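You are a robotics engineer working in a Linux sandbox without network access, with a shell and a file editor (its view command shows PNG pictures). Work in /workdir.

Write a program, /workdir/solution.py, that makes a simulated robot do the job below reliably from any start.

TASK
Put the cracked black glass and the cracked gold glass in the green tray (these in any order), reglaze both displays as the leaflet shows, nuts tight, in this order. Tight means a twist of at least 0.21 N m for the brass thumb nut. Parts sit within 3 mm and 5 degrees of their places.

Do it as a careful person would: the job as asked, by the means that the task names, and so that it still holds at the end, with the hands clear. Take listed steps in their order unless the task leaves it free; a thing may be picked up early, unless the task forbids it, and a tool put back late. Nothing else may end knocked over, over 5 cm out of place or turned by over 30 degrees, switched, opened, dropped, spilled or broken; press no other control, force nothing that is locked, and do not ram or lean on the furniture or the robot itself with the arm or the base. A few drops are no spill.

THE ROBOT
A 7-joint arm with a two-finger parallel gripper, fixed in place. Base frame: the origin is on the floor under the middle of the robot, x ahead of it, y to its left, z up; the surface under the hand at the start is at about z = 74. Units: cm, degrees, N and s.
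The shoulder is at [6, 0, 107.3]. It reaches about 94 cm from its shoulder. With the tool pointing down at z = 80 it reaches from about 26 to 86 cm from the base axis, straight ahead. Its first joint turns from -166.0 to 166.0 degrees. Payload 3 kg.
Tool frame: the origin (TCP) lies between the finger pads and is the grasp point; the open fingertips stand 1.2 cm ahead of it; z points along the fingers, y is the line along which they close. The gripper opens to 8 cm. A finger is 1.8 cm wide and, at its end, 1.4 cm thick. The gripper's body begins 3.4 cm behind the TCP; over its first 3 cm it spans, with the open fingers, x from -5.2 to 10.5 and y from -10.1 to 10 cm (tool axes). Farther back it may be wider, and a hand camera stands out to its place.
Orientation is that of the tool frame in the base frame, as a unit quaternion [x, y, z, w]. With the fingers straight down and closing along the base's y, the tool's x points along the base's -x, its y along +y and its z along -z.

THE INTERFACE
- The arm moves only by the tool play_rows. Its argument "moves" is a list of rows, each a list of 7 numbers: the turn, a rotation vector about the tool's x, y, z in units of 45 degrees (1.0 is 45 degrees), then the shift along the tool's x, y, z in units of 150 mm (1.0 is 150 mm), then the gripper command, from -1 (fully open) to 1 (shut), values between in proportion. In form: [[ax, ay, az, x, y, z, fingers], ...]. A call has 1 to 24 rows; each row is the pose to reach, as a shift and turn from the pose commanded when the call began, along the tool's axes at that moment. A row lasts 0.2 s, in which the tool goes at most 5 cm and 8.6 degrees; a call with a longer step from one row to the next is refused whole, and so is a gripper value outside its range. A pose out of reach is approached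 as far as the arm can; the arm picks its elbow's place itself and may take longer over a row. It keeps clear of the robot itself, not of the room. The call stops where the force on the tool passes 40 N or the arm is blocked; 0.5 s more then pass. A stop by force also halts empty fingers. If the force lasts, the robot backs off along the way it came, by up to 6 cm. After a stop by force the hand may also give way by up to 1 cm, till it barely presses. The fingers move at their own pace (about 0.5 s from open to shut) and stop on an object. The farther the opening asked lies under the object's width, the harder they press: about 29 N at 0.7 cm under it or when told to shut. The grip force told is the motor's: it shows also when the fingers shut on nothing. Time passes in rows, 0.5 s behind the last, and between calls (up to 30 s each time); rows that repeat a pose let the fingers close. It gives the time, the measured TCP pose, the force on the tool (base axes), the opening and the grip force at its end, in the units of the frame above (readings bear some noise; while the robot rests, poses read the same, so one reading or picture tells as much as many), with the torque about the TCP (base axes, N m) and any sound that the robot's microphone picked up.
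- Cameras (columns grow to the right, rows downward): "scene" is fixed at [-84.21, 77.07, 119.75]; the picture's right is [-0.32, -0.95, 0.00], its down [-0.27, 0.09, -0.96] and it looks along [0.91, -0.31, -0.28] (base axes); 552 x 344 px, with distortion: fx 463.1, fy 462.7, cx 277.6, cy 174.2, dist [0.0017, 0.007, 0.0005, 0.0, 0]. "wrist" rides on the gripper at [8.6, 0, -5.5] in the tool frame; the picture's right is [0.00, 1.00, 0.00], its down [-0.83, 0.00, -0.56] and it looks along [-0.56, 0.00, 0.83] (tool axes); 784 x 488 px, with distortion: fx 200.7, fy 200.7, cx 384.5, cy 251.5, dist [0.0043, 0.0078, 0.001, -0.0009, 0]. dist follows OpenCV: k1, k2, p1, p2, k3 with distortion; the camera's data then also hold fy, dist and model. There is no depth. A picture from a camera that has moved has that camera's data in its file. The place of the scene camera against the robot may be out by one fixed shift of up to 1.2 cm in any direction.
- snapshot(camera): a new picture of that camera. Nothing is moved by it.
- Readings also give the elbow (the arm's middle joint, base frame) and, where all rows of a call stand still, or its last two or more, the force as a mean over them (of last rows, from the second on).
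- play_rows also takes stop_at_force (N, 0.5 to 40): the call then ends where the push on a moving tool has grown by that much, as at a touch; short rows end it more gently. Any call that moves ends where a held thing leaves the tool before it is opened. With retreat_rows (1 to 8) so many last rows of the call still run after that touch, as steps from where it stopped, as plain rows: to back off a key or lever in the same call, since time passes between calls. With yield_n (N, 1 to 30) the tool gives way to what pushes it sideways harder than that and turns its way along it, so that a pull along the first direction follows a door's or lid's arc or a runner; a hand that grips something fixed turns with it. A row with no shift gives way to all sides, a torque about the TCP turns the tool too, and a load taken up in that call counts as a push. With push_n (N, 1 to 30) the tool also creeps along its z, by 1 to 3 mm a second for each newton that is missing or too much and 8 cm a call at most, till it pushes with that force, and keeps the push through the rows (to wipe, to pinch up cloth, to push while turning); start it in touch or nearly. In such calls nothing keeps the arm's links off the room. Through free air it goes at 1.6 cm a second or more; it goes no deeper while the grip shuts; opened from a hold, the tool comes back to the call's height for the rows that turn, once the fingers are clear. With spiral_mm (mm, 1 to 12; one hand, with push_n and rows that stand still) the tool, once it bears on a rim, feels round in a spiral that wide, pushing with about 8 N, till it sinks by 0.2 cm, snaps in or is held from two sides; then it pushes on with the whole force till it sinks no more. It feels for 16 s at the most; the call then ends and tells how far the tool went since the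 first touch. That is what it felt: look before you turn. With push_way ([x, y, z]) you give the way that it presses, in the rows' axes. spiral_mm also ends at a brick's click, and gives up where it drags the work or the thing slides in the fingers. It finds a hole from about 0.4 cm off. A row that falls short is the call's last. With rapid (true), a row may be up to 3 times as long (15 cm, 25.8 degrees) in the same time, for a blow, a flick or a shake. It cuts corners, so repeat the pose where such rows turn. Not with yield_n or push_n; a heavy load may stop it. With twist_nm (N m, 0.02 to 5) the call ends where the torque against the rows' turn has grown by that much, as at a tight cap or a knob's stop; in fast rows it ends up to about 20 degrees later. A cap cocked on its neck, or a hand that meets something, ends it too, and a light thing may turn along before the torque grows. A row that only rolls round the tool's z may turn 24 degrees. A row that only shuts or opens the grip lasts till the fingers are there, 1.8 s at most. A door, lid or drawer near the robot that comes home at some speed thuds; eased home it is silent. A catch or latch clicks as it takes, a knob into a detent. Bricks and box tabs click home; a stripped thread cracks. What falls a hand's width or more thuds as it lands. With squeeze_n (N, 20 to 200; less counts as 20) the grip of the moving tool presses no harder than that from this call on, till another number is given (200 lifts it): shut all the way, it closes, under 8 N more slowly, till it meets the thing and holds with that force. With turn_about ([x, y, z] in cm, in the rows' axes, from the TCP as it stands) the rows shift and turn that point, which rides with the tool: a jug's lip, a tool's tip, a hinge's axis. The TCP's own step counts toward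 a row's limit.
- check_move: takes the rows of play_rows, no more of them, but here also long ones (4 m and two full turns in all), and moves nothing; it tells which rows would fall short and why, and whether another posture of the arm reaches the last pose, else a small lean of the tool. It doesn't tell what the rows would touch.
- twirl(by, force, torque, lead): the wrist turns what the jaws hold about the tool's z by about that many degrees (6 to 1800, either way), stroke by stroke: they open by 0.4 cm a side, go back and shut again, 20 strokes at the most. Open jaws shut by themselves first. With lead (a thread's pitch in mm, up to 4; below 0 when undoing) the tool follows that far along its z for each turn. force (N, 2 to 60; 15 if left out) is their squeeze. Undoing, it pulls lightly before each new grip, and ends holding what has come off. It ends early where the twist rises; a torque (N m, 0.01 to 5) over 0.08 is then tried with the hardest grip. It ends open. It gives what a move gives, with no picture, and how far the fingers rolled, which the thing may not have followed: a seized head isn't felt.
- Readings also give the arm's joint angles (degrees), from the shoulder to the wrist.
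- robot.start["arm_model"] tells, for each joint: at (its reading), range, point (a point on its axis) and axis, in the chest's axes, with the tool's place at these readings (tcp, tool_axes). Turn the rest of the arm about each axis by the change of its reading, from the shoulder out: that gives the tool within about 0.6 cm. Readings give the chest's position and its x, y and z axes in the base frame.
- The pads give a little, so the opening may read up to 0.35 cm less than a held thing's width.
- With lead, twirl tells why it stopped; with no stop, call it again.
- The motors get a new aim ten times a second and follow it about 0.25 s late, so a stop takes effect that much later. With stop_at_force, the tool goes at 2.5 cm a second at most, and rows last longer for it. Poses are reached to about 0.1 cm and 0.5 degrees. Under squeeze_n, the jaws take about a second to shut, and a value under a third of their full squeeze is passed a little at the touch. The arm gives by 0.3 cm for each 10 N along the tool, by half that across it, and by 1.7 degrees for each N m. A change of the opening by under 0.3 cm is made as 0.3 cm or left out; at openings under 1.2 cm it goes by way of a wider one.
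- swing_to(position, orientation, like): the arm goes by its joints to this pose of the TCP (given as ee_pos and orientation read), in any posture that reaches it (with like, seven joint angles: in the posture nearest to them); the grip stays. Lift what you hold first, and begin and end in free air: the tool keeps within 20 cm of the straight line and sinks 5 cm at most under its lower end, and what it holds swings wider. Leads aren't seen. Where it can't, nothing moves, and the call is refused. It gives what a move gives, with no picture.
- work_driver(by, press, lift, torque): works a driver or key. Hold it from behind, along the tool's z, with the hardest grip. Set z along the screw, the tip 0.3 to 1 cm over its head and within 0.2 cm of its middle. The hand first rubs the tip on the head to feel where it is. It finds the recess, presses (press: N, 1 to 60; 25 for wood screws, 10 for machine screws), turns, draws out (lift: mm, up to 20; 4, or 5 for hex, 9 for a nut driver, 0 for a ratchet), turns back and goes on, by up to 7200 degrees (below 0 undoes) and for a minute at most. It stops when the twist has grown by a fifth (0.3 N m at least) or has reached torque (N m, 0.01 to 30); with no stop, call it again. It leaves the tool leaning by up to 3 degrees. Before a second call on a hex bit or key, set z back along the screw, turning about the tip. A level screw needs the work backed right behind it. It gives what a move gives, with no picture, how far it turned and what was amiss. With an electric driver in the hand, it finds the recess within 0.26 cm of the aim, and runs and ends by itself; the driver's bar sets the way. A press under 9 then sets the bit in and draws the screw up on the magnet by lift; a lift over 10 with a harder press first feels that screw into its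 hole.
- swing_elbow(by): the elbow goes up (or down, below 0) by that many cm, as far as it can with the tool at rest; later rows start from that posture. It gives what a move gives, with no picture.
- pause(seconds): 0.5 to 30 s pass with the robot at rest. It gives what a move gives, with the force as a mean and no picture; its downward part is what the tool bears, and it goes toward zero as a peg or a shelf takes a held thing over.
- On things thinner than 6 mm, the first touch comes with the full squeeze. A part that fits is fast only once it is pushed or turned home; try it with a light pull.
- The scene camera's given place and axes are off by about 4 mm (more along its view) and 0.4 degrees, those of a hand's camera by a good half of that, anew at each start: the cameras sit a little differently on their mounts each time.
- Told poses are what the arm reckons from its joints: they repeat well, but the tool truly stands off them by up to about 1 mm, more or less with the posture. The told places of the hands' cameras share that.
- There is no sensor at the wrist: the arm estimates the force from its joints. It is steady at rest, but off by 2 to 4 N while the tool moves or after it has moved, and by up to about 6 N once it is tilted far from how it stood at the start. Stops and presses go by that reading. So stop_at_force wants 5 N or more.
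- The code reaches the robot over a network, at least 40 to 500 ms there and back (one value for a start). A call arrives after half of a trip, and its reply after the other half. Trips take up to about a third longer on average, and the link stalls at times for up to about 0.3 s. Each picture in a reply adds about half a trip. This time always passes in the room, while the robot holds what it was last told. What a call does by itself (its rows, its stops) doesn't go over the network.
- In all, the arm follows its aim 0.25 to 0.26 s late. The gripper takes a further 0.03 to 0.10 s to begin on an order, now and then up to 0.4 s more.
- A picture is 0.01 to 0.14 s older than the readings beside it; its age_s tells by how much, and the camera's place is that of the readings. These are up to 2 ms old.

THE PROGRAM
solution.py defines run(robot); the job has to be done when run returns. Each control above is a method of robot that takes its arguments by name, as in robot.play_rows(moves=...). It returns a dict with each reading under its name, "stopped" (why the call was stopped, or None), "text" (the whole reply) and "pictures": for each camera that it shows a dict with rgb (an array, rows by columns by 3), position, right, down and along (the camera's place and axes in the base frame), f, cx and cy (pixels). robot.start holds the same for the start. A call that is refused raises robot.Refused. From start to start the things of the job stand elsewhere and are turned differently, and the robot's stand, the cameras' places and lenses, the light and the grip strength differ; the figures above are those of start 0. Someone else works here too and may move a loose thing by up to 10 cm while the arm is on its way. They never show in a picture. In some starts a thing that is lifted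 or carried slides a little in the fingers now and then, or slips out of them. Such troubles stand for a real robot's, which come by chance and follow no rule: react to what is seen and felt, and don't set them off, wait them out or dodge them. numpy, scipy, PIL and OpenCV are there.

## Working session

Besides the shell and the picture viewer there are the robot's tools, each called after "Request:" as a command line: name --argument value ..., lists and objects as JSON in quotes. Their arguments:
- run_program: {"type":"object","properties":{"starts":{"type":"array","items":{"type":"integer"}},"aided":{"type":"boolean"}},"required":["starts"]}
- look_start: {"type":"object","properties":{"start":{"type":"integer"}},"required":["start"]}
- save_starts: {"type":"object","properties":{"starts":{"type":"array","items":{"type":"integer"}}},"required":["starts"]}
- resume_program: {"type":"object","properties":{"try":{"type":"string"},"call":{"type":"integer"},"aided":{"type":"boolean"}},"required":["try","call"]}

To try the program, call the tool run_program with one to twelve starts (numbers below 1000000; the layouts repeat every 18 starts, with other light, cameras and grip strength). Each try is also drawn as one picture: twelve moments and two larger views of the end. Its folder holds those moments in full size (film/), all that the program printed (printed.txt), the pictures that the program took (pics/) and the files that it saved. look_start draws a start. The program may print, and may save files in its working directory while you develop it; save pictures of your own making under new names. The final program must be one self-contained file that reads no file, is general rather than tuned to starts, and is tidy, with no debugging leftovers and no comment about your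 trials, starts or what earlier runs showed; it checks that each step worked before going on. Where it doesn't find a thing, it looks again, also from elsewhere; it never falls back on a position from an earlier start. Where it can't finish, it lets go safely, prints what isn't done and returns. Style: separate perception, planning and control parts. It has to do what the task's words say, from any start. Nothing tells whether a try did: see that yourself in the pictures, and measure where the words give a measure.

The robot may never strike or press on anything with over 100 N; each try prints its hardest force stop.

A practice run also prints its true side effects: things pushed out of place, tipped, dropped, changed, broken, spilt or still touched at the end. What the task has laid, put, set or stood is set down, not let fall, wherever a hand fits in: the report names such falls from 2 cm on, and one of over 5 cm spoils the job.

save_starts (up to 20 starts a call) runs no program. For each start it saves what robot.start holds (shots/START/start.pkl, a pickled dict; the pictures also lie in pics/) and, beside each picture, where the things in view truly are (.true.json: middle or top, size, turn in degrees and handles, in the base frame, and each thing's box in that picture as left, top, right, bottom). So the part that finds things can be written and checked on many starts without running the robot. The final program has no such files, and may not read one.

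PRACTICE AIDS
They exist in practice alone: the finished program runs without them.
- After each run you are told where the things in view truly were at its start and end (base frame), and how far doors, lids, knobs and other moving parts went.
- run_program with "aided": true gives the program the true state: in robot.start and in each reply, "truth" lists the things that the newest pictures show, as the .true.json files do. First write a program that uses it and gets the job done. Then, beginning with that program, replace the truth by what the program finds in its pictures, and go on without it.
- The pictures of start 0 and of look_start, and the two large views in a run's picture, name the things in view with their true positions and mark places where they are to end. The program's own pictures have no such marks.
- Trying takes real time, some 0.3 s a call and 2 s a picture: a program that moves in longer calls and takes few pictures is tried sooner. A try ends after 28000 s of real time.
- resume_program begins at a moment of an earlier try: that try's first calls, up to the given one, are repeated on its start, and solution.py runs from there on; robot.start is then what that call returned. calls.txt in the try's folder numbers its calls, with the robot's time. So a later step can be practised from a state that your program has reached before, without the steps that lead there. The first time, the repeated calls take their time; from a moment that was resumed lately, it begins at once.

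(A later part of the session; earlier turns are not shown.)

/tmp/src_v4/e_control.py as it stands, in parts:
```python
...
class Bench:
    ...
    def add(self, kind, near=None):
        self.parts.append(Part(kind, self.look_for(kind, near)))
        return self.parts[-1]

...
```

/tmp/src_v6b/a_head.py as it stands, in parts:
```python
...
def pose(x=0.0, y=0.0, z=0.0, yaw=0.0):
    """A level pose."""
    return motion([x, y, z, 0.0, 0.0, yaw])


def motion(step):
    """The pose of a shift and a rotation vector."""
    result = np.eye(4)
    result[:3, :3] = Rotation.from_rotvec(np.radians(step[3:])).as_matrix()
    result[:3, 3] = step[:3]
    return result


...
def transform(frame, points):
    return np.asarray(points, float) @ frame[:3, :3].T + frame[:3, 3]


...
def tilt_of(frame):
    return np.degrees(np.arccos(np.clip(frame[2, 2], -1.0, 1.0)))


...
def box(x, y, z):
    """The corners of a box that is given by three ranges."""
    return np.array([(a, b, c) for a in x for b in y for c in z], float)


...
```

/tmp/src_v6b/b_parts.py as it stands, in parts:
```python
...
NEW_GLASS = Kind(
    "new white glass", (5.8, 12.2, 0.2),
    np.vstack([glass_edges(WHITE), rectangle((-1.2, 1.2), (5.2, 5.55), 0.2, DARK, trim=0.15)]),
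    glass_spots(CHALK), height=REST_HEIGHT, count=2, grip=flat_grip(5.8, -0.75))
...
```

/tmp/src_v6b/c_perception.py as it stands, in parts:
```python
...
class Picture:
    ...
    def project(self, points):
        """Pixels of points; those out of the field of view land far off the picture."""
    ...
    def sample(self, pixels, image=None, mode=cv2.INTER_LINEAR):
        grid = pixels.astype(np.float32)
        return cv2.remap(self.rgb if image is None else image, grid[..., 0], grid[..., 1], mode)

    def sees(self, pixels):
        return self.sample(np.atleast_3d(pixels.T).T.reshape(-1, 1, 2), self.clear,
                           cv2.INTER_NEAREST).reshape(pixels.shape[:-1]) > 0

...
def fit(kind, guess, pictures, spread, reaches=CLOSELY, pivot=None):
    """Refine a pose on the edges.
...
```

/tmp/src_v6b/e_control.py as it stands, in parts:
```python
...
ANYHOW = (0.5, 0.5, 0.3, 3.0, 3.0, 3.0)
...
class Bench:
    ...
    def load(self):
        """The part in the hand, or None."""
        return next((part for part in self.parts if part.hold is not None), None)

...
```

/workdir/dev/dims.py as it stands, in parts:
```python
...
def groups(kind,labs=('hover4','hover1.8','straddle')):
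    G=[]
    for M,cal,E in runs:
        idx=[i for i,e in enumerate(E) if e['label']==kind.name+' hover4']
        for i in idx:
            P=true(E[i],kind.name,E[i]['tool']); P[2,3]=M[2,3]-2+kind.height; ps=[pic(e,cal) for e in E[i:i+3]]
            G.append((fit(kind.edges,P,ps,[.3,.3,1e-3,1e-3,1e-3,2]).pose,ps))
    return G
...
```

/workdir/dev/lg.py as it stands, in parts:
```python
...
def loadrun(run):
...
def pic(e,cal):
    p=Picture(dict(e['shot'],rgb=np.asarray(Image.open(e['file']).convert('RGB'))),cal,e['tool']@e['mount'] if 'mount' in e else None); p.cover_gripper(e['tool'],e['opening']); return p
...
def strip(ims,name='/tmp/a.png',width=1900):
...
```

```bash
cd /workdir && ls runs/058_start600 runs/058_start600/film; cat runs/058_start600/printed.txt
```

```text
runs/058_start600:
calls.txt
film
film.png
pics
printed.txt
solution.py

runs/058_start600/film:
00_0s.png
01_41s.png
02_86s.png
03_123s.png
04_178s.png
05_249s.png
06_386s.png
07_533s.png
08_768s.png
09_959s.png
10_1123s.png
11_1259s.png
Both displays are reglazed and the nuts are tight.
```

View /workdir/runs/058_start600/film.png

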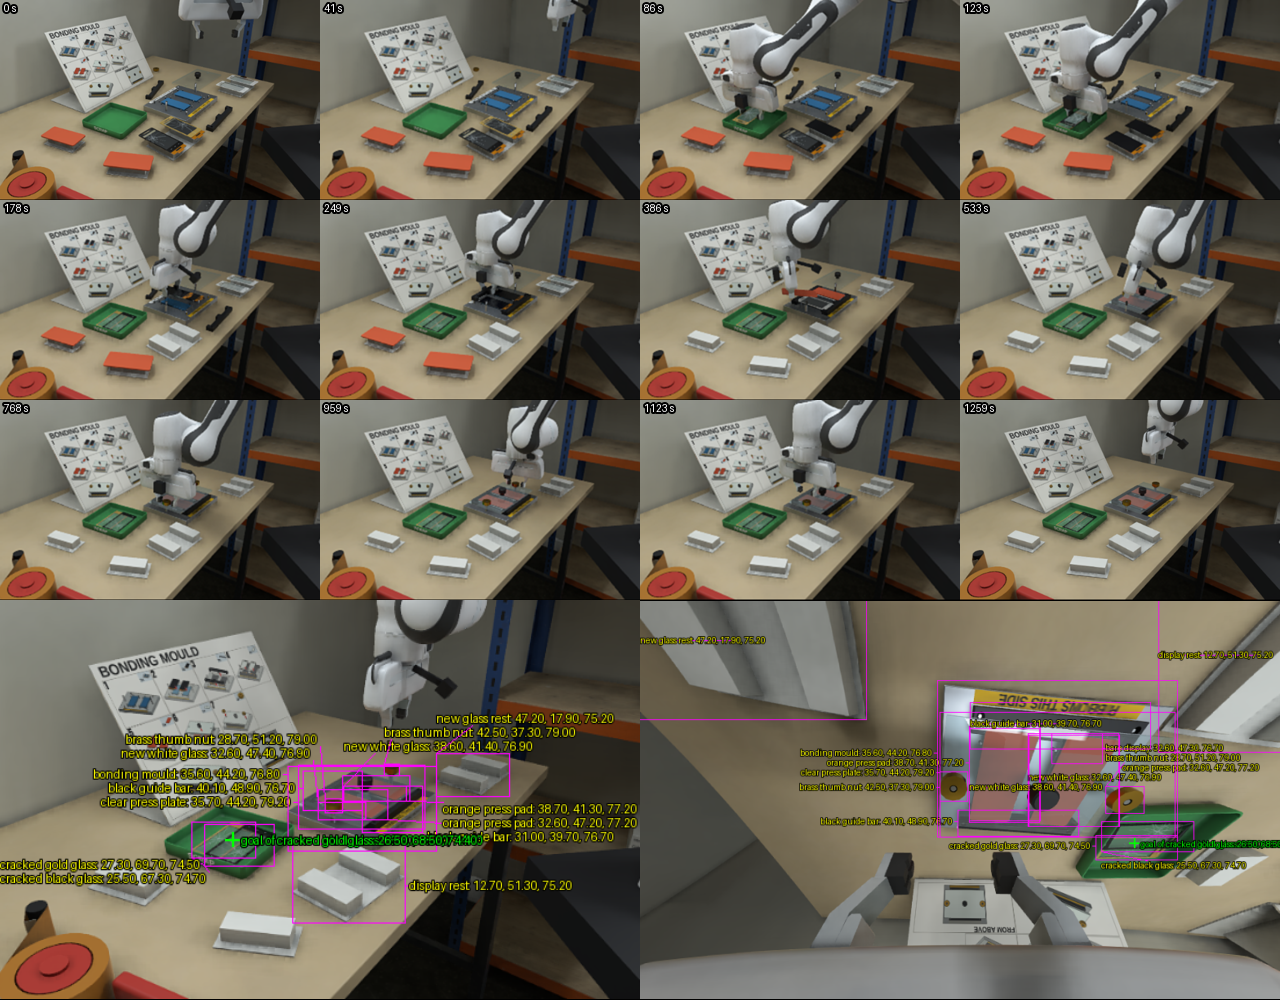

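```bash
cd /workdir && cat dev/lg.py dev/ob.py dev/mk2.py dev/trace.py dev/sub.py; ls runs | awk -F_ '{print $1}' | uniq -c | tr '\n' ' '; nproc
```

```text
import pickle,glob,json,sys,time
from PIL import Image
exec(''.join(open(f).read() for f in sorted(glob.glob('/workdir/src/[a-f]_*.py'))))
np.set_printoptions(precision=2,suppress=True,linewidth=170)
def loadrun(run):
    d=glob.glob(f'/workdir/runs/{run}*')[0]
    L=pickle.load(open(d+'/log.pkl','rb')); cal=Calibration(); M=None
    fs=sorted((f for f in glob.glob(d+'/pics/*_wrist.png')),key=lambda f:int(f.split('/')[-1].split('_')[0]))
    E=[e for e in L if isinstance(e,dict)]; fs=fs[-len(E):]
    for e in L:
        if not isinstance(e,dict): M,cal.values=e[0],e[1].copy()
    for e,f in zip(E,fs): e['file']=f
    return M,cal,E
def pic(e,cal):
    p=Picture(dict(e['shot'],rgb=np.asarray(Image.open(e['file']).convert('RGB'))),cal,e['tool']@e['mount'] if 'mount' in e else None); p.cover_gripper(e['tool'],e['opening']); return p
def draw(p,items,crop=None,k=2,gain=1,gamma=1):
    im=cv2.resize(np.clip(255*(p.rgb*gain/255)**gamma,0,255).astype(np.uint8),None,fx=k,fy=k,interpolation=cv2.INTER_CUBIC)
    for pts,col in items:
        for u,v in (p.project(pts)+.5)*k-.5:
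            if abs(u)<9000 and abs(v)<9000: cv2.circle(im,(int(u*16),int(v*16)),14,col,-1,cv2.LINE_AA,4)
    if crop: im=im[crop[1]*k:crop[3]*k,crop[0]*k:crop[2]*k]
    return im
def save(ims,name='/tmp/a.png',cols=2):
    h=max(i.shape[0] for i in ims);w=max(i.shape[1] for i in ims);rows=-(-len(ims)//cols);O=np.zeros((h*rows,w*min(cols,len(ims)),3),np.uint8)
    for n,i in enumerate(ims): O[(n//cols)*h:(n//cols)*h+i.shape[0],(n%cols)*w:(n%cols)*w+i.shape[1]]=i
    Image.fromarray(O).save(name)
def true(e,name,near=None):
    L=[pose(*t['centre'][:2],t['foot_top_z'][0],t['yaw']+180*('guide bar' in name)) for t in e['truth'] if t['name']==name]
    return L if near is None else min(L,key=lambda P:apart(P,near))
def overlay(p,kind,P,crop=None,k=2,gamma=.75):
    m=find_edges(p,kind.edges,P,1.5); pts=transform(P,m[0]); e=np.full(len(pts),9.); e[m[3]]=misfit(p,P,m)
    if crop is None:
        px=p.project(transform(P,kind.edges[:,:3])); a=np.clip(px.min(0)-15,0,[784,488]).astype(int); b=np.clip(px.max(0)+15,0,[784,488]).astype(int); crop=(*a,*b)
    return draw(p,[(pts[abs(e)<.45],(0,255,0)),(pts[(abs(e)>=.45)&(abs(e)<.9)],(0,160,255)),(pts[abs(e)>=.9],(255,0,0))],crop,k,1,gamma)
def strip(ims,name='/tmp/a.png',width=1900):
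    rows=[[]]
    for i in ims:
        if sum(j.shape[1] for j in rows[-1])+i.shape[1]>width and rows[-1]: rows.append([])
        rows[-1].append(i)
    O=np.zeros((sum(max(i.shape[0] for i in r) for r in rows),max(sum(i.shape[1] for i in r) for r in rows),3),np.uint8); y=0
    for r in rows:
        x=0
        for i in r: O[y:y+i.shape[0],x:x+i.shape[1]]=i; x+=i.shape[1]
        y+=max(i.shape[0] for i in r)
    Image.fromarray(O).save(name)
# offline bench from a run: stock, with the first n transfers done
exec(open('/workdir/dev/fl.py').read())
class _A: kinematics=Kinematics({'chest position':[0.03,0,107.3],'arm_model':dict(point=[[5.97,0,0]])})
def offline(run,n):
    M,cal,E=loadrun(run); b=Bench(_A()); b.fixture.pose=M; b.survey=lambda v:[pic(e,cal) for e in E[10:16] if abs(e['tool'][2,3]-M[2,3]-24)<1][:3]; b.take_stock()
    job=Job.__new__(Job); job.bench=b; job.bars=[]; job.nuts=[]; b.locate=lambda h:None; out=[]
    class H:
        def transfer(s,part,seat):
            out.append((part,seat))
            if len(out)>n: raise Unfinished
            part.pose,part.host=seat.pose,seat.host; return part
    job.handler=H()
    try:
        for f in (job.scrap_glasses,job.lay_displays,job.set_bars,job.lay_glasses,job.lay_pads,job.set_plate,job.start_nuts): f()
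    except Unfinished: pass
    return (b,*out[-1])
def rel(b,P):
    R=np.linalg.solve(b.mould,P); r=step_between(levelled(R),R); return f'({R[0,3]:.2f} {R[1,3]:.2f} {R[2,3]:.2f} y{yaw_of(R):.1f} t{r[3]:.1f},{r[4]:.1f})'
def plot(b,extra=(),name='/tmp/a.png',k=10,win=((-50,45),(-26,30))):
    xs,ys=np.arange(*win[0],1/k),np.arange(*win[1],1/k)[::-1]; R=b.relief(); H=np.zeros((len(ys),len(xs)))
    for i,y in enumerate(ys): H[i]=8-R.clearances(transform(b.surface,np.c_[xs,np.full(len(xs),y),np.full(len(xs),8)]))
    im=cv2.applyColorMap(np.clip(H*36,0,255).astype(np.uint8),cv2.COLORMAP_TURBO)[...,::-1].copy()
    for pts,col in extra:
        for x,y,_ in transform(np.linalg.inv(b.mould),pts): cv2.circle(im,(int((x-win[0][0])*k),int((win[1][1]-y)*k)),1,col,-1)
    if name: Image.fromarray(im).save(name)
    return im
# usage: mk2.py <run> <transfers done> <further transfers|99> [extra dev files] -> solution.py that resumes inside the next transfer
import sys,base64,subprocess,os
exec(open('/workdir/dev/lg.py').read())
M,cal,E=loadrun(sys.argv[1])
class A: pass
b=Bench(A()); b.fixture.pose=M; b.survey=lambda v:[pic(e,cal) for e in E[10:16] if abs(e['tool'][2,3]-M[2,3]-24)<1][:3]; b.take_stock()
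print([p.kind.name.split()[-1] for p in b.parts],len(b.pedestals),len(b.leaflets))
blob=base64.b64encode(pickle.dumps(dict(M=M.tolist(),cal=cal.values.tolist(),mount=E[0]['mount'].tolist(),leaflets=[l.tolist() for l in b.leaflets],pedestals=[l.tolist() for l in b.pedestals],parts=[(p.kind.name,p.pose.tolist()) for p in b.parts]))).decode()
open('/tmp/body.py','w').write(f'''

import base64
_B = pickle.loads(base64.b64decode("{blob}")); _N = dict(done={sys.argv[2]}, more={sys.argv[3]}, n=0); AT_TOOL = True
def _prepare(robot):
    st = robot.start; st.setdefault('arm_model', dict(point=[[5.97, 0, 0]])); st.setdefault('chest position', [0.03, 0, 107.3])
    if 'wrist' not in (st.get('pictures') or {{}}): st['pictures'] = robot.r.snapshot(camera='wrist')['pictures']
    return robot
def get_ready(job):
    arm, b = job.arm, job.bench; arm.mount = np.array(_B['mount']); arm.calibration.values = np.array(_B['cal']); arm.asked_opening = arm.opening
    b.fixture.pose = np.array(_B['M']); LOG.append((b.mould, arm.calibration.values.copy())); K = {{k.name: k for k in (*b.LOOSE_KINDS, DISPLAY)}}
    b.leaflets, b.pedestals = [list(map(np.array, _B[k])) for k in ('leaflets', 'pedestals')]; b.parts = [Part(K[n], np.array(p)) for n, p in _B['parts']]
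Job.get_ready = get_ready
_t2, _l2 = Handler.transfer, Bench.locate
def transfer(s, part, seat):
    _N['n'] += 1
    if _N['n'] <= _N['done']:
        part.pose, part.host = seat.pose, seat.host; return part
    if _N['n'] > _N['done'] + _N['more']: raise Unfinished('enough')
    if _N['n'] == _N['done'] + 1:
        _N['live'] = True
        if AT_TOOL: part.pose = pose(*s.arm.tool[:3, 3], yaw_of(s.bench.mould) + {os.environ.get('YAW', 0)}); part.handled = True
        s.arm.lift(3); s.bench.find_again(part); s.bench.locate(seat.host); s.make_ready(part, seat)
    return _t2(s, part, seat)
Handler.transfer = transfer
if {os.environ.get('OLD', 0)}: Job.sides = lambda s, k: (1, -1)
Bench.locate = lambda s, h: _l2(s, h) if _N.get('live') else None
''')
subprocess.run(['/workdir/build.sh','dev/trace.py','/tmp/body.py']+sys.argv[4:])


# ---- dev tracing (not part of the final program) ----
import pickle, sys, time as _time
np.set_printoptions(precision=2, suppress=True, linewidth=170)
LOG = []; _out = open('trace.txt', 'w'); _S = {}
def note(*a): print(*a, file=_out, flush=True)
def _where(n=2):
    f = sys._getframe(n); names = []
    while f and len(names) < 3:
        if f.f_code.co_name not in ('<listcomp>', '<genexpr>', '<lambda>', 'move', '_w'): names.append(f.f_code.co_name)
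        f = f.f_back
    return '<'.join(names)
def _rel(P):
    M = _S['job'].bench.mould
    R = np.linalg.solve(M, P); r = step_between(levelled(R), R)
    return f'({R[0,3]:.2f} {R[1,3]:.2f} {R[2,3]:.2f} y{yaw_of(R):.1f} t{r[3]:.1f},{r[4]:.1f})'
def _truth(kind, P):
    T = [t for t in LOG[-1]['truth'] if t['name'] == kind.name and 'centre' in t]
    if not T: return ''
    t = min(T, key=lambda t: np.hypot(*(np.array(t['centre'][:2]) - P[:2, 3])))
    return f' TRUTH {_rel(pose(*t["centre"], t["yaw"]))[:-10]}) tilt {t["tilt"]}'
class _Proxy:
    def __init__(s, r): s.r = r; s.start = r.start; s.Refused = r.Refused; s.n = 0
    def __getattr__(s, name):
        def _w(**k):
            s.n += 1; r = getattr(s.r, name)(**k)
            if name == 'snapshot':
                a = _S['job'].arm; shot = r['pictures']['wrist']
                LOG.append(dict(label=_where(3), call=s.n, tool=a.tool, mount=a.mount, opening=a.opening, truth=r.get('truth') or [], fits=[], shot={k: v for k, v in shot.items() if k != 'rgb'}))
            elif name == 'twirl': note(f'  #{s.n} twirl {k["by"]:.0f} rolled {r.get("fingers rolled")} strokes {r.get("strokes")} z{r["ee_pos"][2]} q7 {r["joint angles"][6]} t{r["t"]}', r['stopped'] or '')
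            elif 'spiral_mm' in k: note(f'  #{s.n} SPIRAL z{r["ee_pos"][2]} t{r["t"]}', r['stopped'], [l for l in r['text'].split('\n') if 'spiral' in l or 'touch' in l])
            elif r.get('stopped'): note(f'  #{s.n} STOP {_where(3)}: {r["stopped"][8:70]} F={r["wrist_force"]} w={r["grip_width"]}')
            elif 'short' in r['text']: note(f'  #{s.n} SHORT {_where(3)}', r['text'][-200:])
            return r
        return _w
def _wrapfit(fn):
    def _w(kind, guess, pictures, *a, **k):
        s = fn(kind, guess, pictures, *a, **k); c = sys._getframe(1).f_code.co_name
        if c == '<genexpr>' and sys._getframe(2).f_code.co_name == 'refresh': c = 'refresh' + '_x' * bool(kind.righting)
        if c not in ('track', '<listcomp>', '<genexpr>', 'detect', 'accounts_for', 'has_moved'):
            d = step_between(guess, s.pose); LOG[-1]['fits'].append((kind.name, guess, s.pose, s.merit))
            T = [t for t in LOG[-1]['truth'] if t['name'] == kind.name]; tr = ''
            T = [t for t in T if 'centre' in t]
            if T: t = min(T, key=lambda t: np.hypot(*(np.array(t['centre'][:2]) - s.pose[:2, 3]))); tr = f' err{s.pose[:2,3]-t["centre"][:2]}'
            if c == 'measure_hold': tr += f' hold{np.linalg.solve(_S["job"].arm.tool, s.pose)[:3,3]}'
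            note(f'  #{_S["robot"].n} {c[:12]:12s} {_rel(s.pose)} m{s.merit:.2f} moved {np.linalg.norm(d[:3]):.2f}/{np.linalg.norm(d[3:]):.1f}{tr}')
        return s
    return _w
fit = _wrapfit(fit); track = _wrapfit(track)
def _kn(k): return next(n for n, v in globals().items() if v is k)
def _trace(cls, name, before=None, after=None):
    fn = getattr(cls, name)
    def _w(self, *a, **k):
        if before: note(before(self, *a, **k))
        r = fn(self, *a, **k)
        if after: note(after(self, r, *a, **k))
        return r
    setattr(cls, name, _w)
_trace(Handler, 'transfer', lambda s, p, *a: f'{p.kind.name} at {_rel(p.pose)} t={s.arm.reading["t"]} #{_S["robot"].n}')
_trace(Handler, 'approach', None, lambda s, r, *a: '  grasp ' + ('NONE' if r[0] is None else f'h{heading_of(r[0].tool):.0f} {transform(r[0].tool,(0,0,1.2))} lean {180-tilt_of(r[0].tool):.0f} open {r[0].opening:.1f}'))
_trace(Bench, 'look_for', lambda s, k, *a: f'  LOOK_FOR {k.name} #{_S["robot"].n}', lambda s, r, *a: f'   found {_rel(r.pose)} m{r.merit:.2f} {_kn(r.kind)}' + _truth(r.kind, r.pose))
_trace(Handler, 'shove', lambda s, p, k: f'  SHOVE #{_S["robot"].n} {_rel(k.tool @ POINTING_DOWN)} by {k.shift @ s.bench.mould[:2, :2]}')
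_trace(Handler, 'turn_over', lambda s, p, k: f'  TURN_OVER #{_S["robot"].n} {_kn(p.kind)} {_rel(k[0])}')
_trace(Bench, 'find_again', None, lambda s, r, p: f'   taken as {_kn(p.kind)} {_rel(p.pose)}')
_trace(Bench, 'review_rest', None, lambda s, r, n: '  pedestals ' + ' '.join(_rel(t) for t in s.pedestals if apart(t, n) < 12))
_trace(Handler, 'lead_in', lambda s, *a: '  LEAD_IN')
_trace(Planner, 'shift', None, lambda s, r, *a: f'  drag plan {r and r.bearing} cpu {_time.process_time():.0f}')
_trace(Handler, 'put_back', lambda s: f'  put_back holding={s.bench.load is not None}')
_trace(Bench, 'find_mould', None, lambda s, r: (LOG.append((s.mould, s.arm.calibration.values.copy())), f'mould {s.mould[:3,3]} {yaw_of(s.mould):.2f} cal {s.arm.calibration.values}')[1])
_trace(Bench, 'take_stock', None, lambda s, r: 'stock ' + ' '.join(p.kind.name.split()[-1] for p in s.parts) + ' leaflets ' + ' '.join(_rel(l) for l in s.leaflets))
_trace(Job, 'gap_under', None, lambda s, r, n: f'  #{_S["robot"].n} gap {r:.2f} {_rel(n.pose)}')
_trace(Bench, 'locate', lambda s, h: _S.update(before=h.pose) or f'  locate {h.kind.name}', lambda s, r, h: f'   shifted {step_between(_S["before"], h.pose)[[0,1,5]]}' if h.pose is not _S['before'] else '   same')
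_hm = Bench.has_moved
def _has_moved(s, h, *a):
    r = _hm(s, h, *a)
    if r: note('  HAS_MOVED', h.kind.name)
    return r
Bench.has_moved = _has_moved
_mv, _lw = Arm.move, Arm.lower; MOVES = []
def move(s, *t, **k):
    a = s.tool; r = _mv(s, *t, **k); MOVES.append((sys._getframe(1).f_code.co_name, _S['robot'].n, a, t[-1], s.tool, r)); return r
def _lower(s, t, *a, **k):
    b = s.tool; r = _lw(s, t, *a, **k); MOVES.append(('lower', _S['robot'].n, b, t, s.tool, r)); return r
Arm.move, Arm.lower = move, _lower
_rt = Arm.resists_turning
def _resists(arm, squeeze):
    seen = []; play = arm.play
    def spy(*a, **k): r = play(*a, **k); seen.append(f'{arm.reading["ft_torque"][2]*100:.0f}/{arm.opening*100-280:.0f}'); g.append(arm.reading['gripper_force']); return r
    g = []; arm.play = spy; r = _rt(arm, squeeze); del arm.play; note('  RESISTS', r, max(g), *seen); return r
Arm.resists_turning = _resists
_trace(Job, '__init__', lambda s, r: _S.update(job=s) or 'start')
_run = run
def _prepare(robot): return robot
def run(robot):
    _S['robot'] = _Proxy(robot); t = _time.time()
    try: _run(_prepare(_S['robot']))
    finally:
        note(f'real {_time.time()-t:.0f}s cpu {_time.process_time():.0f}s pictures {len(LOG)}'); pickle.dump(LOG, open('log.pkl', 'wb')); pickle.dump(MOVES, open('moves.pkl', 'wb'))
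def sub(path, *pairs):
    s=open('/workdir/'+path).read()
    for a,b in pairs:
        if isinstance(a,tuple):
            i=s.index(a[0]); j=s.index(a[1],i) if a[1] else len(s); assert s.count(a[0])==1,(path,a); s=s[:i]+b+s[j:]; continue
        assert s.count(a)==1,(path,a,s.count(a))
        s=s.replace(a,b)
    open('/workdir/'+path,'w').write(s)
      1 002       1 003       1 004       1 005       3 006       6 007       1 008       1 009       1 010       1 011       1 012       1 013       1 014       1 015       3 016       1 017       1 018       1 019       1 020       1 021       1 022       1 023       1 024       1 025       1 026      12 027       1 028      12 029      10 030      12 031       1 032       1 033       1 034       1 035       1 036       1 037       1 038       1 039       1 040       1 041       1 042       1 043       1 044       1 045       1 046      12 047      12 048       1 049       1 050       1 051       1 052       1 053       1 054       1 055       1 056       1 057      12 058 2
```

```bash
cd /workdir && cat dev/drop.py dev/st.py; ls runs/058_start600/pics | head; ls runs/058_start600/pics | wc -l; head -c 1500 runs/058_start600/calls.txt
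```

```text
# ---- dev: lets parts go on their way, to practise the recovery ----
DROP_CHANCE = 0.5; SKIP_TIGHTEN = True; MAX_FINDS = 9
_rng = np.random.default_rng(); _D = dict(k=None, done=set(), finds=0)
_gt = Bench.go_to
def go_to(s, target):
    load = s.load
    if sys._getframe(1).f_code.co_name == 'carry' and load and id(load) not in _D['done']:
        _D['done'].add(id(load))
        if _rng.random() < DROP_CHANCE:
            _D['k'] = int(_rng.integers(1, 15)); r = _gt(s, target)
            if _D['k'] is not None: _D['k'] = 0; s.arm.play([s.arm.aim] * 3)
            _S['job'].handler.holds(load); note(f'  LET FALL #{_S["robot"].n} at {_rel(load.pose)}')
            return r
    return _gt(s, target)
Bench.go_to = go_to
_pl = Arm.play
def play(s, poses, **o):
    k = _D['k']
    if k is None: return _pl(s, poses, **o)
    if k + 2 > len(poses) or k + 2 > 24:
        _D['k'] = max(k - len(poses) + 2, 0); return _pl(s, poses, **o)
    _D['k'] = None; f = 1 - 2 * s.asked_opening / 8; g = max(-1, f - 2 * 2.2 / 8)
    rows = [[*map(float, t[3:] / 45), *map(float, t[:3] / 15), float(f if i < k else g)] for i, t in enumerate(step_between(s.aim, p) for p in poses[:k + 2])]
    s.reading = s.robot.play_rows(moves=rows); s.aim = s.tool; _pl(s, [s.aim] * 3); return 'dropped'
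Arm.play = play
_fa = Bench.find_again
def find_again(s, part):
    _D['finds'] += 1
    if _D['finds'] > MAX_FINDS: raise Unfinished('too many finds')
    return _fa(s, part)
Bench.find_again = find_again
_tr = Handler.transfer
def transfer(s, part, seat):
    _D['finds'] = 0
    try: return _tr(s, part, seat)
    except Unfinished as e:
        note('  FAILED', e); raise
Handler.transfer = transfer
_tn = Job.tighten_nuts
Job.tighten_nuts = lambda s: None if SKIP_TIGHTEN else _tn(s)
# per-run digest: for each transfer, events worth knowing
import sys,re,glob
for d in sorted(sum((glob.glob(f'/workdir/runs/{a}*') for a in sys.argv[1:]),[]),key=lambda d:(d.split('/')[-1][:3],int(d.split('start')[-1]))):
    try: L=open(d+'/trace.txt').read().split('\n')
    except OSError: continue
    out=[];cur=None
    for l in L:
        m=re.match(r'(\w[\w ]+) at \(',l)
        if m: cur=dict(n=m[1].split()[-2][:3]+m[1].split()[-1][:2],ev='',z=None); out.append(cur); continue
        if cur is None: continue
        if 'grasp h' in l:
            cur['z']=None; g=re.search(r'(-?[\d.]+) *\] lean (\d+)',l); cur['ev']+='g'+(f'L{g[2]}' if g[2]!='0' else '')
        if 'grasp NONE' in l: cur['ev']+='N'
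        if 'left the tool' in l: cur['ev']+='[DROP]'
        elif 'STOP' in l: cur['ev']+='[40N]' if 'limit' in l else 's'
        if 'SPIRAL' in l: cur['ev']+='@'
        if 'SHORT' in l: cur['ev']+='[short]'
        if 'put_back holding=True' in l: cur['ev']+='P'
        if 'LOOK_FOR' in l and 'display' not in l or 'LOOK_FOR' in l and 'bar' in cur['n']: cur['ev']+='F'
        m=re.search(r'hold\[(.*)\]',l)
        if m:
            z=float(m[1].split()[2]); cur['ev']+='.'
            if cur['z'] is not None and abs(z-cur['z'])>.2: cur['ev']+=f'({z-cur["z"]:+.1f})'
            cur['z']=z
    print(d.split('/')[-1],' '.join(o['n']+':'+o['ev'].replace('g...','',1) for o in out if o['ev']!='g...'),L[-2][:12])
000_scene.json
000_scene.png
000_wrist.json
000_wrist.png
001_wrist.json
001_wrist.png
005_wrist.json
005_wrist.png
007_wrist.json
007_wrist.png
310
1 0.1 s snapshot
2 1.9 s play_rows
3 5.1 s play_rows
4 5.2 s snapshot
5 9.4 s play_rows
6 9.5 s snapshot
7 11.9 s play_rows
8 11.9 s snapshot
9 16.1 s play_rows
10 16.2 s snapshot
11 18.6 s play_rows
12 18.6 s snapshot
13 23.0 s play_rows
14 23.1 s snapshot
15 27.3 s play_rows
16 27.3 s snapshot
17 31.5 s play_rows
18 31.6 s snapshot
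19 34.4 s play_rows
20 34.4 s snapshot
21 37.4 s play_rows
22 37.5 s snapshot
23 41.2 s play_rows
24 41.3 s snapshot
25 44.5 s play_rows
26 44.6 s snapshot
27 47.8 s play_rows
28 47.8 s snapshot
29 58.0 s play_rows
30 58.0 s snapshot
31 59.6 s play_rows
32 59.6 s snapshot
33 62.7 s play_rows
34 62.8 s snapshot
35 65.2 s play_rows
36 66.8 s play_rows
37 68.3 s play_rows
38 69.9 s play_rows
39 72.8 s play_rows
40 72.9 s snapshot
41 74.5 s play_rows
42 75.7 s play_rows
43 80.2 s play_rows
44 81.4 s play_rows
45 81.4 s snapshot
46 81.5 s snapshot
47 83.0 s play_rows
48 83.0 s snapshot
49 84.6 s play_rows
50 86.2 s play_rows
51 87.7 s play_rows
52 89.9 s play_rows
53 89.9 s snapshot
54 91.3 s play_rows
55 93.9 s play_rows
56 93.9 s snapshot
57 98.6 s play_rows
58 98.7 s snapshot
59 100.9 s play_rows
60 102.4 s play_rows
61 104.0 s play_rows
62 105.5 s play_rows
63 108.5 s play_rows
64 108.5 s snapshot
65 110.0 s play_rows
66 111.1 s play_rows
67 115.7 s play_rows
68 116.8 s play_rows
69 116.9 s snapshot
70 117.0 s snapshot
71 118.4 s play_rows
72 118.4 s snapshot
73 120.3 s play_rows
74 121.8 s play_rows
75 123.4 s play_rows
76 125.3 s play_rows
77 12
```

```bash
cd /workdir && cat > /tmp/km.py <<'EOF'
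exec(open('/workdir/dev/lg.py').read())
def rect(p,P,k=16,z=.2):
    xs,ys=np.arange(-3.6,3.6,1/k),np.arange(-7,7,1/k)[::-1]; x,y=np.meshgrid(xs,ys)
    return np.clip(p.sample(p.project(transform(P,np.stack([x,y,np.full_like(x,z)],-1))),mode=cv2.INTER_CUBIC),0,255).astype(np.uint8)
ims=[]
for run in [f'047_start{n}' for n in range(400,412)]:
    M,cal,E=loadrun(run)
    L=[(e,f) for e in E for f in e['fits'] if f[0]=='new white glass' and e['label'].startswith('look<approach')]
    e,f=L[0]; ims.append(rect(pic(e,cal),f[2]))
strip(ims,'/tmp/a.png',1500)
EOF
python3 /tmp/km.py; grep -n -A12 "LET FALL #265" runs/048_start503/trace.txt | cut -c1-170;  grep -n -A8 "LET FALL #182" runs/048_start510/trace.txt | cut -c1-170
```

```text
92:  LET FALL #265 at (12.30 -5.73 5.03 y-0.0 t0.0,-0.0)
93-  put_back holding=False
94-  LOOK_FOR new white glass #265
95-   found (13.64 -8.02 -0.87 y-2.5 t0.6,21.3) m0.79 up=True TRUTH (13.69 -7.93 -0.72 y178.0) tilt 161
96-  locate bonding mould
97-  #279 locate       (-0.05 -0.02 -0.03 y-0.0 t-0.1,0.0) m0.61 moved 0.06/0.1 err[-0.02 -0.09]
98-   same
99-  drag plan False cpu 44
100-  grasp NONE
101-  put_back holding=False
102-  LOOK_FOR new white glass #279
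103-   found (13.65 -8.02 -0.85 y-2.5 t0.7,21.6) m0.78 up=True TRUTH (13.69 -7.93 -0.72 y178.0) tilt 161
104-  locate bonding mould
59:  LET FALL #182 at (-18.48 -7.16 4.97 y-3.4 t-0.1,0.1)
60-  put_back holding=False
61-  LOOK_FOR bare display #182
62-  FAILED the bare display was not found
63-  put_back holding=False
64-real 520s cpu 64s pictures 96Traceback (most recent call last):
  File "/tmp/km.py", line 9, in <module>
    e,f=L[0]; ims.append(rect(pic(e,cal),f[2]))
        ~^^^
IndexError: list index out of range
```

View /tmp/a.png

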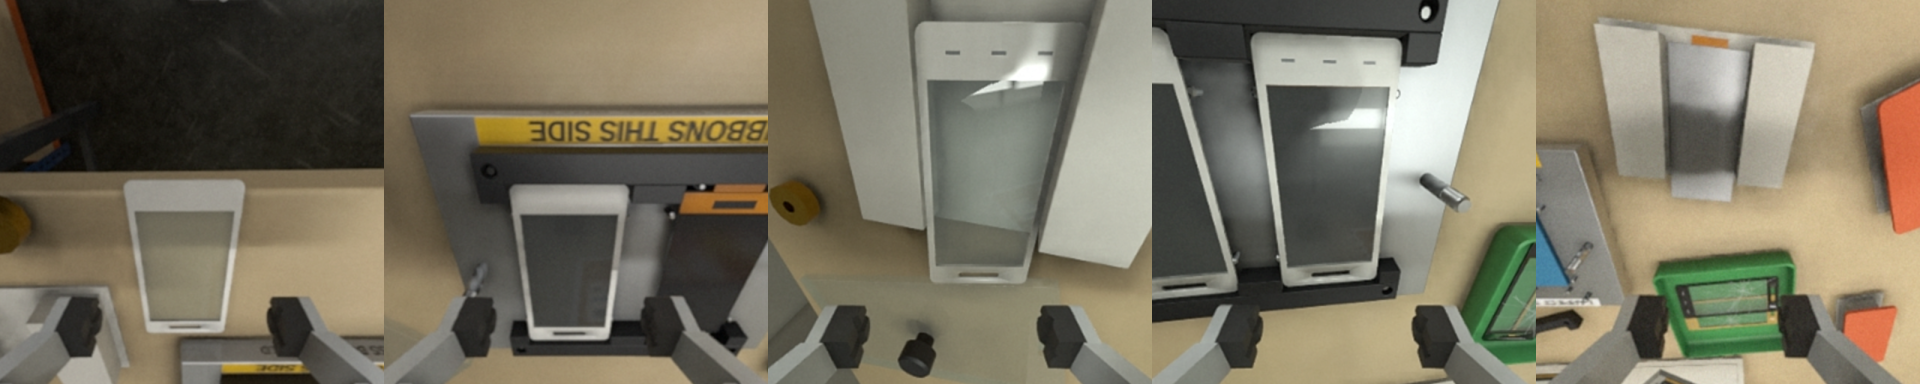

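```bash
cd /workdir && cat > /tmp/km.py <<'EOF'
exec(open('/workdir/dev/lg.py').read())
def rect(p,P,k=16,z=.2):
    xs,ys=np.arange(-3.6,3.6,1/k),np.arange(-7,7,1/k)[::-1]; x,y=np.meshgrid(xs,ys)
    return np.clip(p.sample(p.project(transform(P,np.stack([x,y,np.full_like(x,z)],-1))),mode=cv2.INTER_CUBIC),0,255).astype(np.uint8)
ims=[];ims2=[]
for run in [f'047_start{n}' for n in range(400,412)]:
    M,cal,E=loadrun(run)
    L=[(e,f) for e in E for f in e['fits'] if f[0]=='new white glass']
    if not ims: print([e['label'] for e,f in L][:8])
    e,f=L[0]; ims.append(rect(pic(e,cal),f[2]))
    e,f=[(e,f) for e,f in L if 'measure_hold' in e['label']][0]; ims2.append(rect(pic(e,cal),f[2]))
strip(ims+ims2,'/tmp/a.png',1400)
EOF
python3 /tmp/km.py
```

```text
['approach<pick<transfer', 'pick<transfer<install', 'measure_hold<carry<place', 'measure_hold<hover<place', 'measure_hold<place<transfer', 'check<transfer<install', 'approach<pick<transfer', 'pick<transfer<install']
```

View /tmp/a.png

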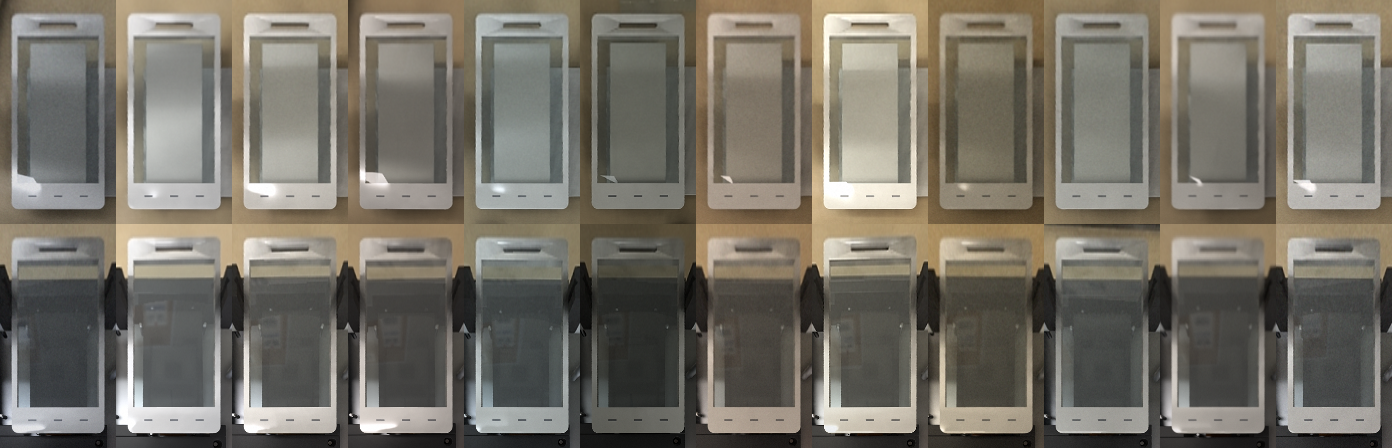

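```bash
cd /workdir
cat > /tmp/km2.py <<'EOF'
exec(open('/workdir/dev/lg.py').read())
import re
def rect(p,P,k=16,z=.2):
    xs,ys=np.arange(-3.6,3.6,1/k),np.arange(-7,-3.5,1/k)[::-1]; x,y=np.meshgrid(xs,ys)
    return np.clip(p.sample(p.project(transform(P,np.stack([x,y,np.full_like(x,z)],-1))),mode=cv2.INTER_CUBIC),0,255).astype(np.uint8)
MARKS=box((-1.55,0,1.55),(-5.27,),(0.2,))
def contrast(p,P):
    pts=MARKS[:,None,None]+np.array([[(dx,dy,0) for dx in (-.15,0,.15)] for dy in np.linspace(-.4,.4,17)])[None]
    px=p.project(transform(P,pts.reshape(3*17,3,3)))
    if not p.sees(px).all(): return None
    l=p.sample(px,mode=cv2.INTER_CUBIC).mean((1,2)).reshape(3,17)
    return np.median(1-l[:,5:12].min(1)/np.minimum(l[:,:4].max(1),l[:,-4:].max(1)))
ims=[]
for d in sorted(glob.glob('/workdir/runs/0[345]*/trace.txt')):
    T=open(d).read(); run=d.split('/')[-2]
    if 'LOOK_FOR new white glass' not in T: continue
    M,cal,E=loadrun(run)
    for m in list(re.finditer(r'LOOK_FOR new white glass #(\d+)\n +found \((\S+) (\S+) (\S+) y(\S+) t(\S+),(\S+)\)(.*)',T))[:2]:
        n=int(m[1]); x,y,z,yaw,a,b=map(float,m.groups()[1:7]); P=M@pose(x,y,z,yaw)@motion([0,0,0,a,b,0])
        es=[e for e in E if e['call']>n][:5]; ps=[pic(e,cal) for e in es]
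        s=fit(NEW_GLASS,P,ps,ANYHOW)
        print(run,n,f'm{s.merit:.2f} tilt {tilt_of(P):.0f}',[c and round(float(c),2) for c in (contrast(p,s.pose) for p in ps)],m[8][-9:])
        ims.append(np.vstack([rect(p,s.pose) for p in ps]))
strip(ims,'/tmp/a.png',1500)
EOF
python3 /tmp/km2.py
```

```text
030_start201 296 m0.94 tilt 0 [0.39, 0.38, None, None, 0.45] 
030_start203 759 m0.99 tilt 3 [0.34, 0.3, 0.32, 0.31, 0.29] 
030_start203 813 m0.83 tilt 12 [0.28, 0.33, 0.18, 0.15, 0.02] 
030_start204 341 m0.71 tilt 27 [0.06, 0.07, 0.06, 0.13, 0.0] 
030_start204 368 m0.83 tilt 1 [0.2, 0.06, 0.22, 0.07, 0.26] 
030_start206 538 m0.95 tilt 0 [0.38, 0.3, 0.37, 0.36, 0.44] 
030_start206 590 m0.97 tilt 0 [0.42, 0.39, None, None, 0.53] 
030_start207 380 m0.94 tilt 0 [0.41, 0.36, None, None, 0.4] 
030_start207 450 m0.96 tilt 0 [0.36, 0.18, 0.46, 0.29, 0.4] 
030_start208 337 m1.00 tilt 3 [0.41, 0.46, 0.5, 0.45, 0.41] 
030_start208 395 m0.55 tilt 4 [None, None, 0.01, None, None] 
030_start209 319 m0.85 tilt 4 [0.26, 0.26, None, None, 0.26] 
030_start209 340 m0.87 tilt 6 [0.24, 0.22, None, None, 0.23] 
031_start304 218 m0.86 tilt 21 [0.21, 0.23, None, None] 
031_start311 308 m0.97 tilt 0 [0.32, 0.31, None, None, 0.4] 
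031_start311 329 m0.96 tilt 0 [0.35, 0.35, None, None, 0.41] 
032_start304 8 m0.47 tilt 0 [0.37, 0.34, 0.0, 0.0, 0.01] 
035_start304 1 m0.83 tilt 22 [None, None, 0.18, 0.2, 0.06] ) tilt 21
035_start304 19 m0.88 tilt 21 [0.18, 0.23, 0.17, 0.21, 0.17] ) tilt 21
036_start304 1 m0.84 tilt 22 [None, None, 0.21, 0.21, 0.12] ) tilt 21
036_start304 24 m0.86 tilt 2 [0.21, 0.19, 0.16, 0.2, 0.21] 0) tilt 2
048_start500 327 m1.00 tilt 0 [0.25, 0.22, 0.24, 0.24, 0.18] 0) tilt 0
048_start501 344 m1.00 tilt 0 [0.28, 0.29, 0.29, 0.27, 0.27] 0) tilt 0
048_start502 282 m1.00 tilt 1 [0.36, 0.37, 0.39, 0.41, 0.35] 0) tilt 0
048_start503 265 m0.80 tilt 21 [0.0, -0.01, -0.0, -0.01, -0.0]  tilt 161
048_start503 279 m0.79 tilt 22 [-0.01, -0.01, -0.0, -0.0, -0.01]  tilt 161
048_start504 365 m0.76 tilt 20 [0.31, 0.27, 0.17, 0.21, 0.29] ) tilt 17
048_start504 386 m0.76 tilt 18 [0.31, 0.24, 0.26, 0.29, 0.23] ) tilt 17
048_start506 289 m1.00 tilt 0 [0.28, 0.21, 0.22, 0.23, 0.23] 1) tilt 0
053_start504 1 m0.76 tilt 22 [0.35, 0.32, 0.17, 0.22, 0.29] ) tilt 17
053_start504 22 m0.71 tilt 19 [0.26, 0.31, 0.21, 0.23, 0.28] ) tilt 17
054_start504 1 m0.77 tilt 17 [0.36, 0.34, 0.25, 0.26, 0.29] ) tilt 17
054_start504 22 m0.76 tilt 20 [0.28, 0.26, 0.2, 0.23, 0.3] ) tilt 17
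055_start504 1 m0.76 tilt 20 [0.35, 0.32, 0.23, 0.25, 0.3] ) tilt 17
055_start504 26 m0.74 tilt 18 [0.36, 0.28, 0.28, 0.32, 0.25] ) tilt 17
056_start504 1 m0.76 tilt 21 [0.35, 0.31, 0.22, 0.24, 0.31] ) tilt 17
056_start504 26 m0.76 tilt 18 [0.24, 0.29, 0.26, 0.25, 0.3] ) tilt 17
057_start503 1 m0.78 tilt 21 [0.01, 0.01, -0.0, -0.01, -0.01]  tilt 161
057_start503 26 m0.79 tilt 3 [0.01, 0.01, 0.01, 0.0, 0.0]  tilt 177
```

```bash
cd /workdir && cat > /tmp/km3.py <<'EOF'
exec(open('/workdir/dev/lg.py').read())
M,cal,E=loadrun('048_start510')
es=[e for e in E if e['call']>182]
print([(e['call'],e['label'][:20]) for e in es])
for t in es[0]['truth']:
    if 'display' in t['name']: print(t)
T=[t for t in es[0]['truth'] if t['name']=='bare display' and t.get('tilt',0)>90][0]
P=pose(*T['centre'],T['yaw'])
def rect(p,P,k=24,z=.1):
    xs,ys=np.arange(-4.6,4.6,1/k),np.arange(-8,8,1/k)[::-1]; x,y=np.meshgrid(xs,ys)
    return np.clip(p.sample(p.project(transform(P,np.stack([x,y,np.full_like(x,z)],-1))),mode=cv2.INTER_CUBIC),0,255).astype(np.uint8)
strip([rect(pic(e,cal),P) for e in es[:8]],'/tmp/a.png',1800)
import re
for d in sorted(glob.glob('/workdir/runs/*/log.pkl')):
    L=pickle.load(open(d,'rb')); s=set()
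    for e in L:
        if isinstance(e,dict):
            for t in e['truth']:
                if t.get('tilt',0)>60 and t['name'] not in('leaflet',) : s.add(t['name'])
    s={n for n in s if any(w in n for w in ('glass','display','pad','nut','bar','plate'))}
    if s: print(d.split('/')[-2],s)
EOF
python3 /tmp/km3.py
```

```text
[(184, 'look<view<views_of'), (186, 'look<view<views_of'), (188, 'look<view<views_of'), (190, 'look<view<views_of'), (192, 'look<view<views_of'), (194, 'look<view<views_of'), (196, 'look<view<views_of'), (198, 'look<view<views_of'), (200, 'look<view<survey'), (202, 'look<view<survey'), (204, 'look<view<survey'), (206, 'look<view<views_of'), (208, 'look<view<views_of'), (209, 'look<view<views_of'), (211, 'look<view<views_of'), (213, 'look<view<views_of'), (215, 'look<view<views_of'), (217, 'look<view<survey'), (219, 'look<view<survey'), (221, 'look<view<survey'), (223, 'look<view<survey'), (225, 'look<view<survey'), (227, 'look<view<survey'), (229, 'look<view<views_of'), (231, 'look<view<views_of'), (233, 'look<view<views_of'), (235, 'look<view<views_of'), (237, 'look<view<views_of'), (239, 'look<view<views_of'), (241, 'look<view<views_of'), (243, 'look<view<views_of'), (245, 'look<view<views_of')]
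{'name': 'bare display', 'centre': [13.8, 52.3, 74.4], 'size': [5.4, 11.2, 0.2], 'yaw': 130.0, 'tilt': 180, 'foot_top_z': [74.3, 74.5]}
{'name': 'bare display', 'centre': [38.6, 41.3, 76.7], 'size': [5.4, 11.2, 0.2], 'yaw': -45.0, 'tilt': 0, 'foot_top_z': [76.6, 76.8]}
{'name': 'display rest', 'centre': [12.7, 51.4, 75.2], 'size': [14.0, 10.0, 2.5], 'yaw': -50.0, 'tilt': 0, 'foot_top_z': [74.0, 76.5]}
029_start113 {'brass thumb nut'}
029_start124 {'black guide bar'}
030_start201 {'brass thumb nut'}
030_start203 {'brass thumb nut', 'black guide bar'}
030_start207 {'brass thumb nut'}
030_start208 {'brass thumb nut'}
031_start308 {'brass thumb nut'}
037_start308 {'brass thumb nut'}
038_start308 {'brass thumb nut'}
041_start124 {'black guide bar'}
043_start124 {'black guide bar'}
044_start124 {'black guide bar'}
045_start124 {'black guide bar'}
046_start308 {'brass thumb nut'}
048_start500 {'black guide bar'}
048_start501 {'black guide bar'}
048_start502 {'brass thumb nut'}
048_start503 {'new white glass'}
048_start506 {'brass thumb nut', 'black guide bar'}
048_start508 {'black guide bar'}
048_start510 {'bare display'}
049_start500 {'black guide bar'}
050_start508 {'black guide bar'}
051_start506 {'black guide bar'}
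057_start503 {'new white glass'}
```

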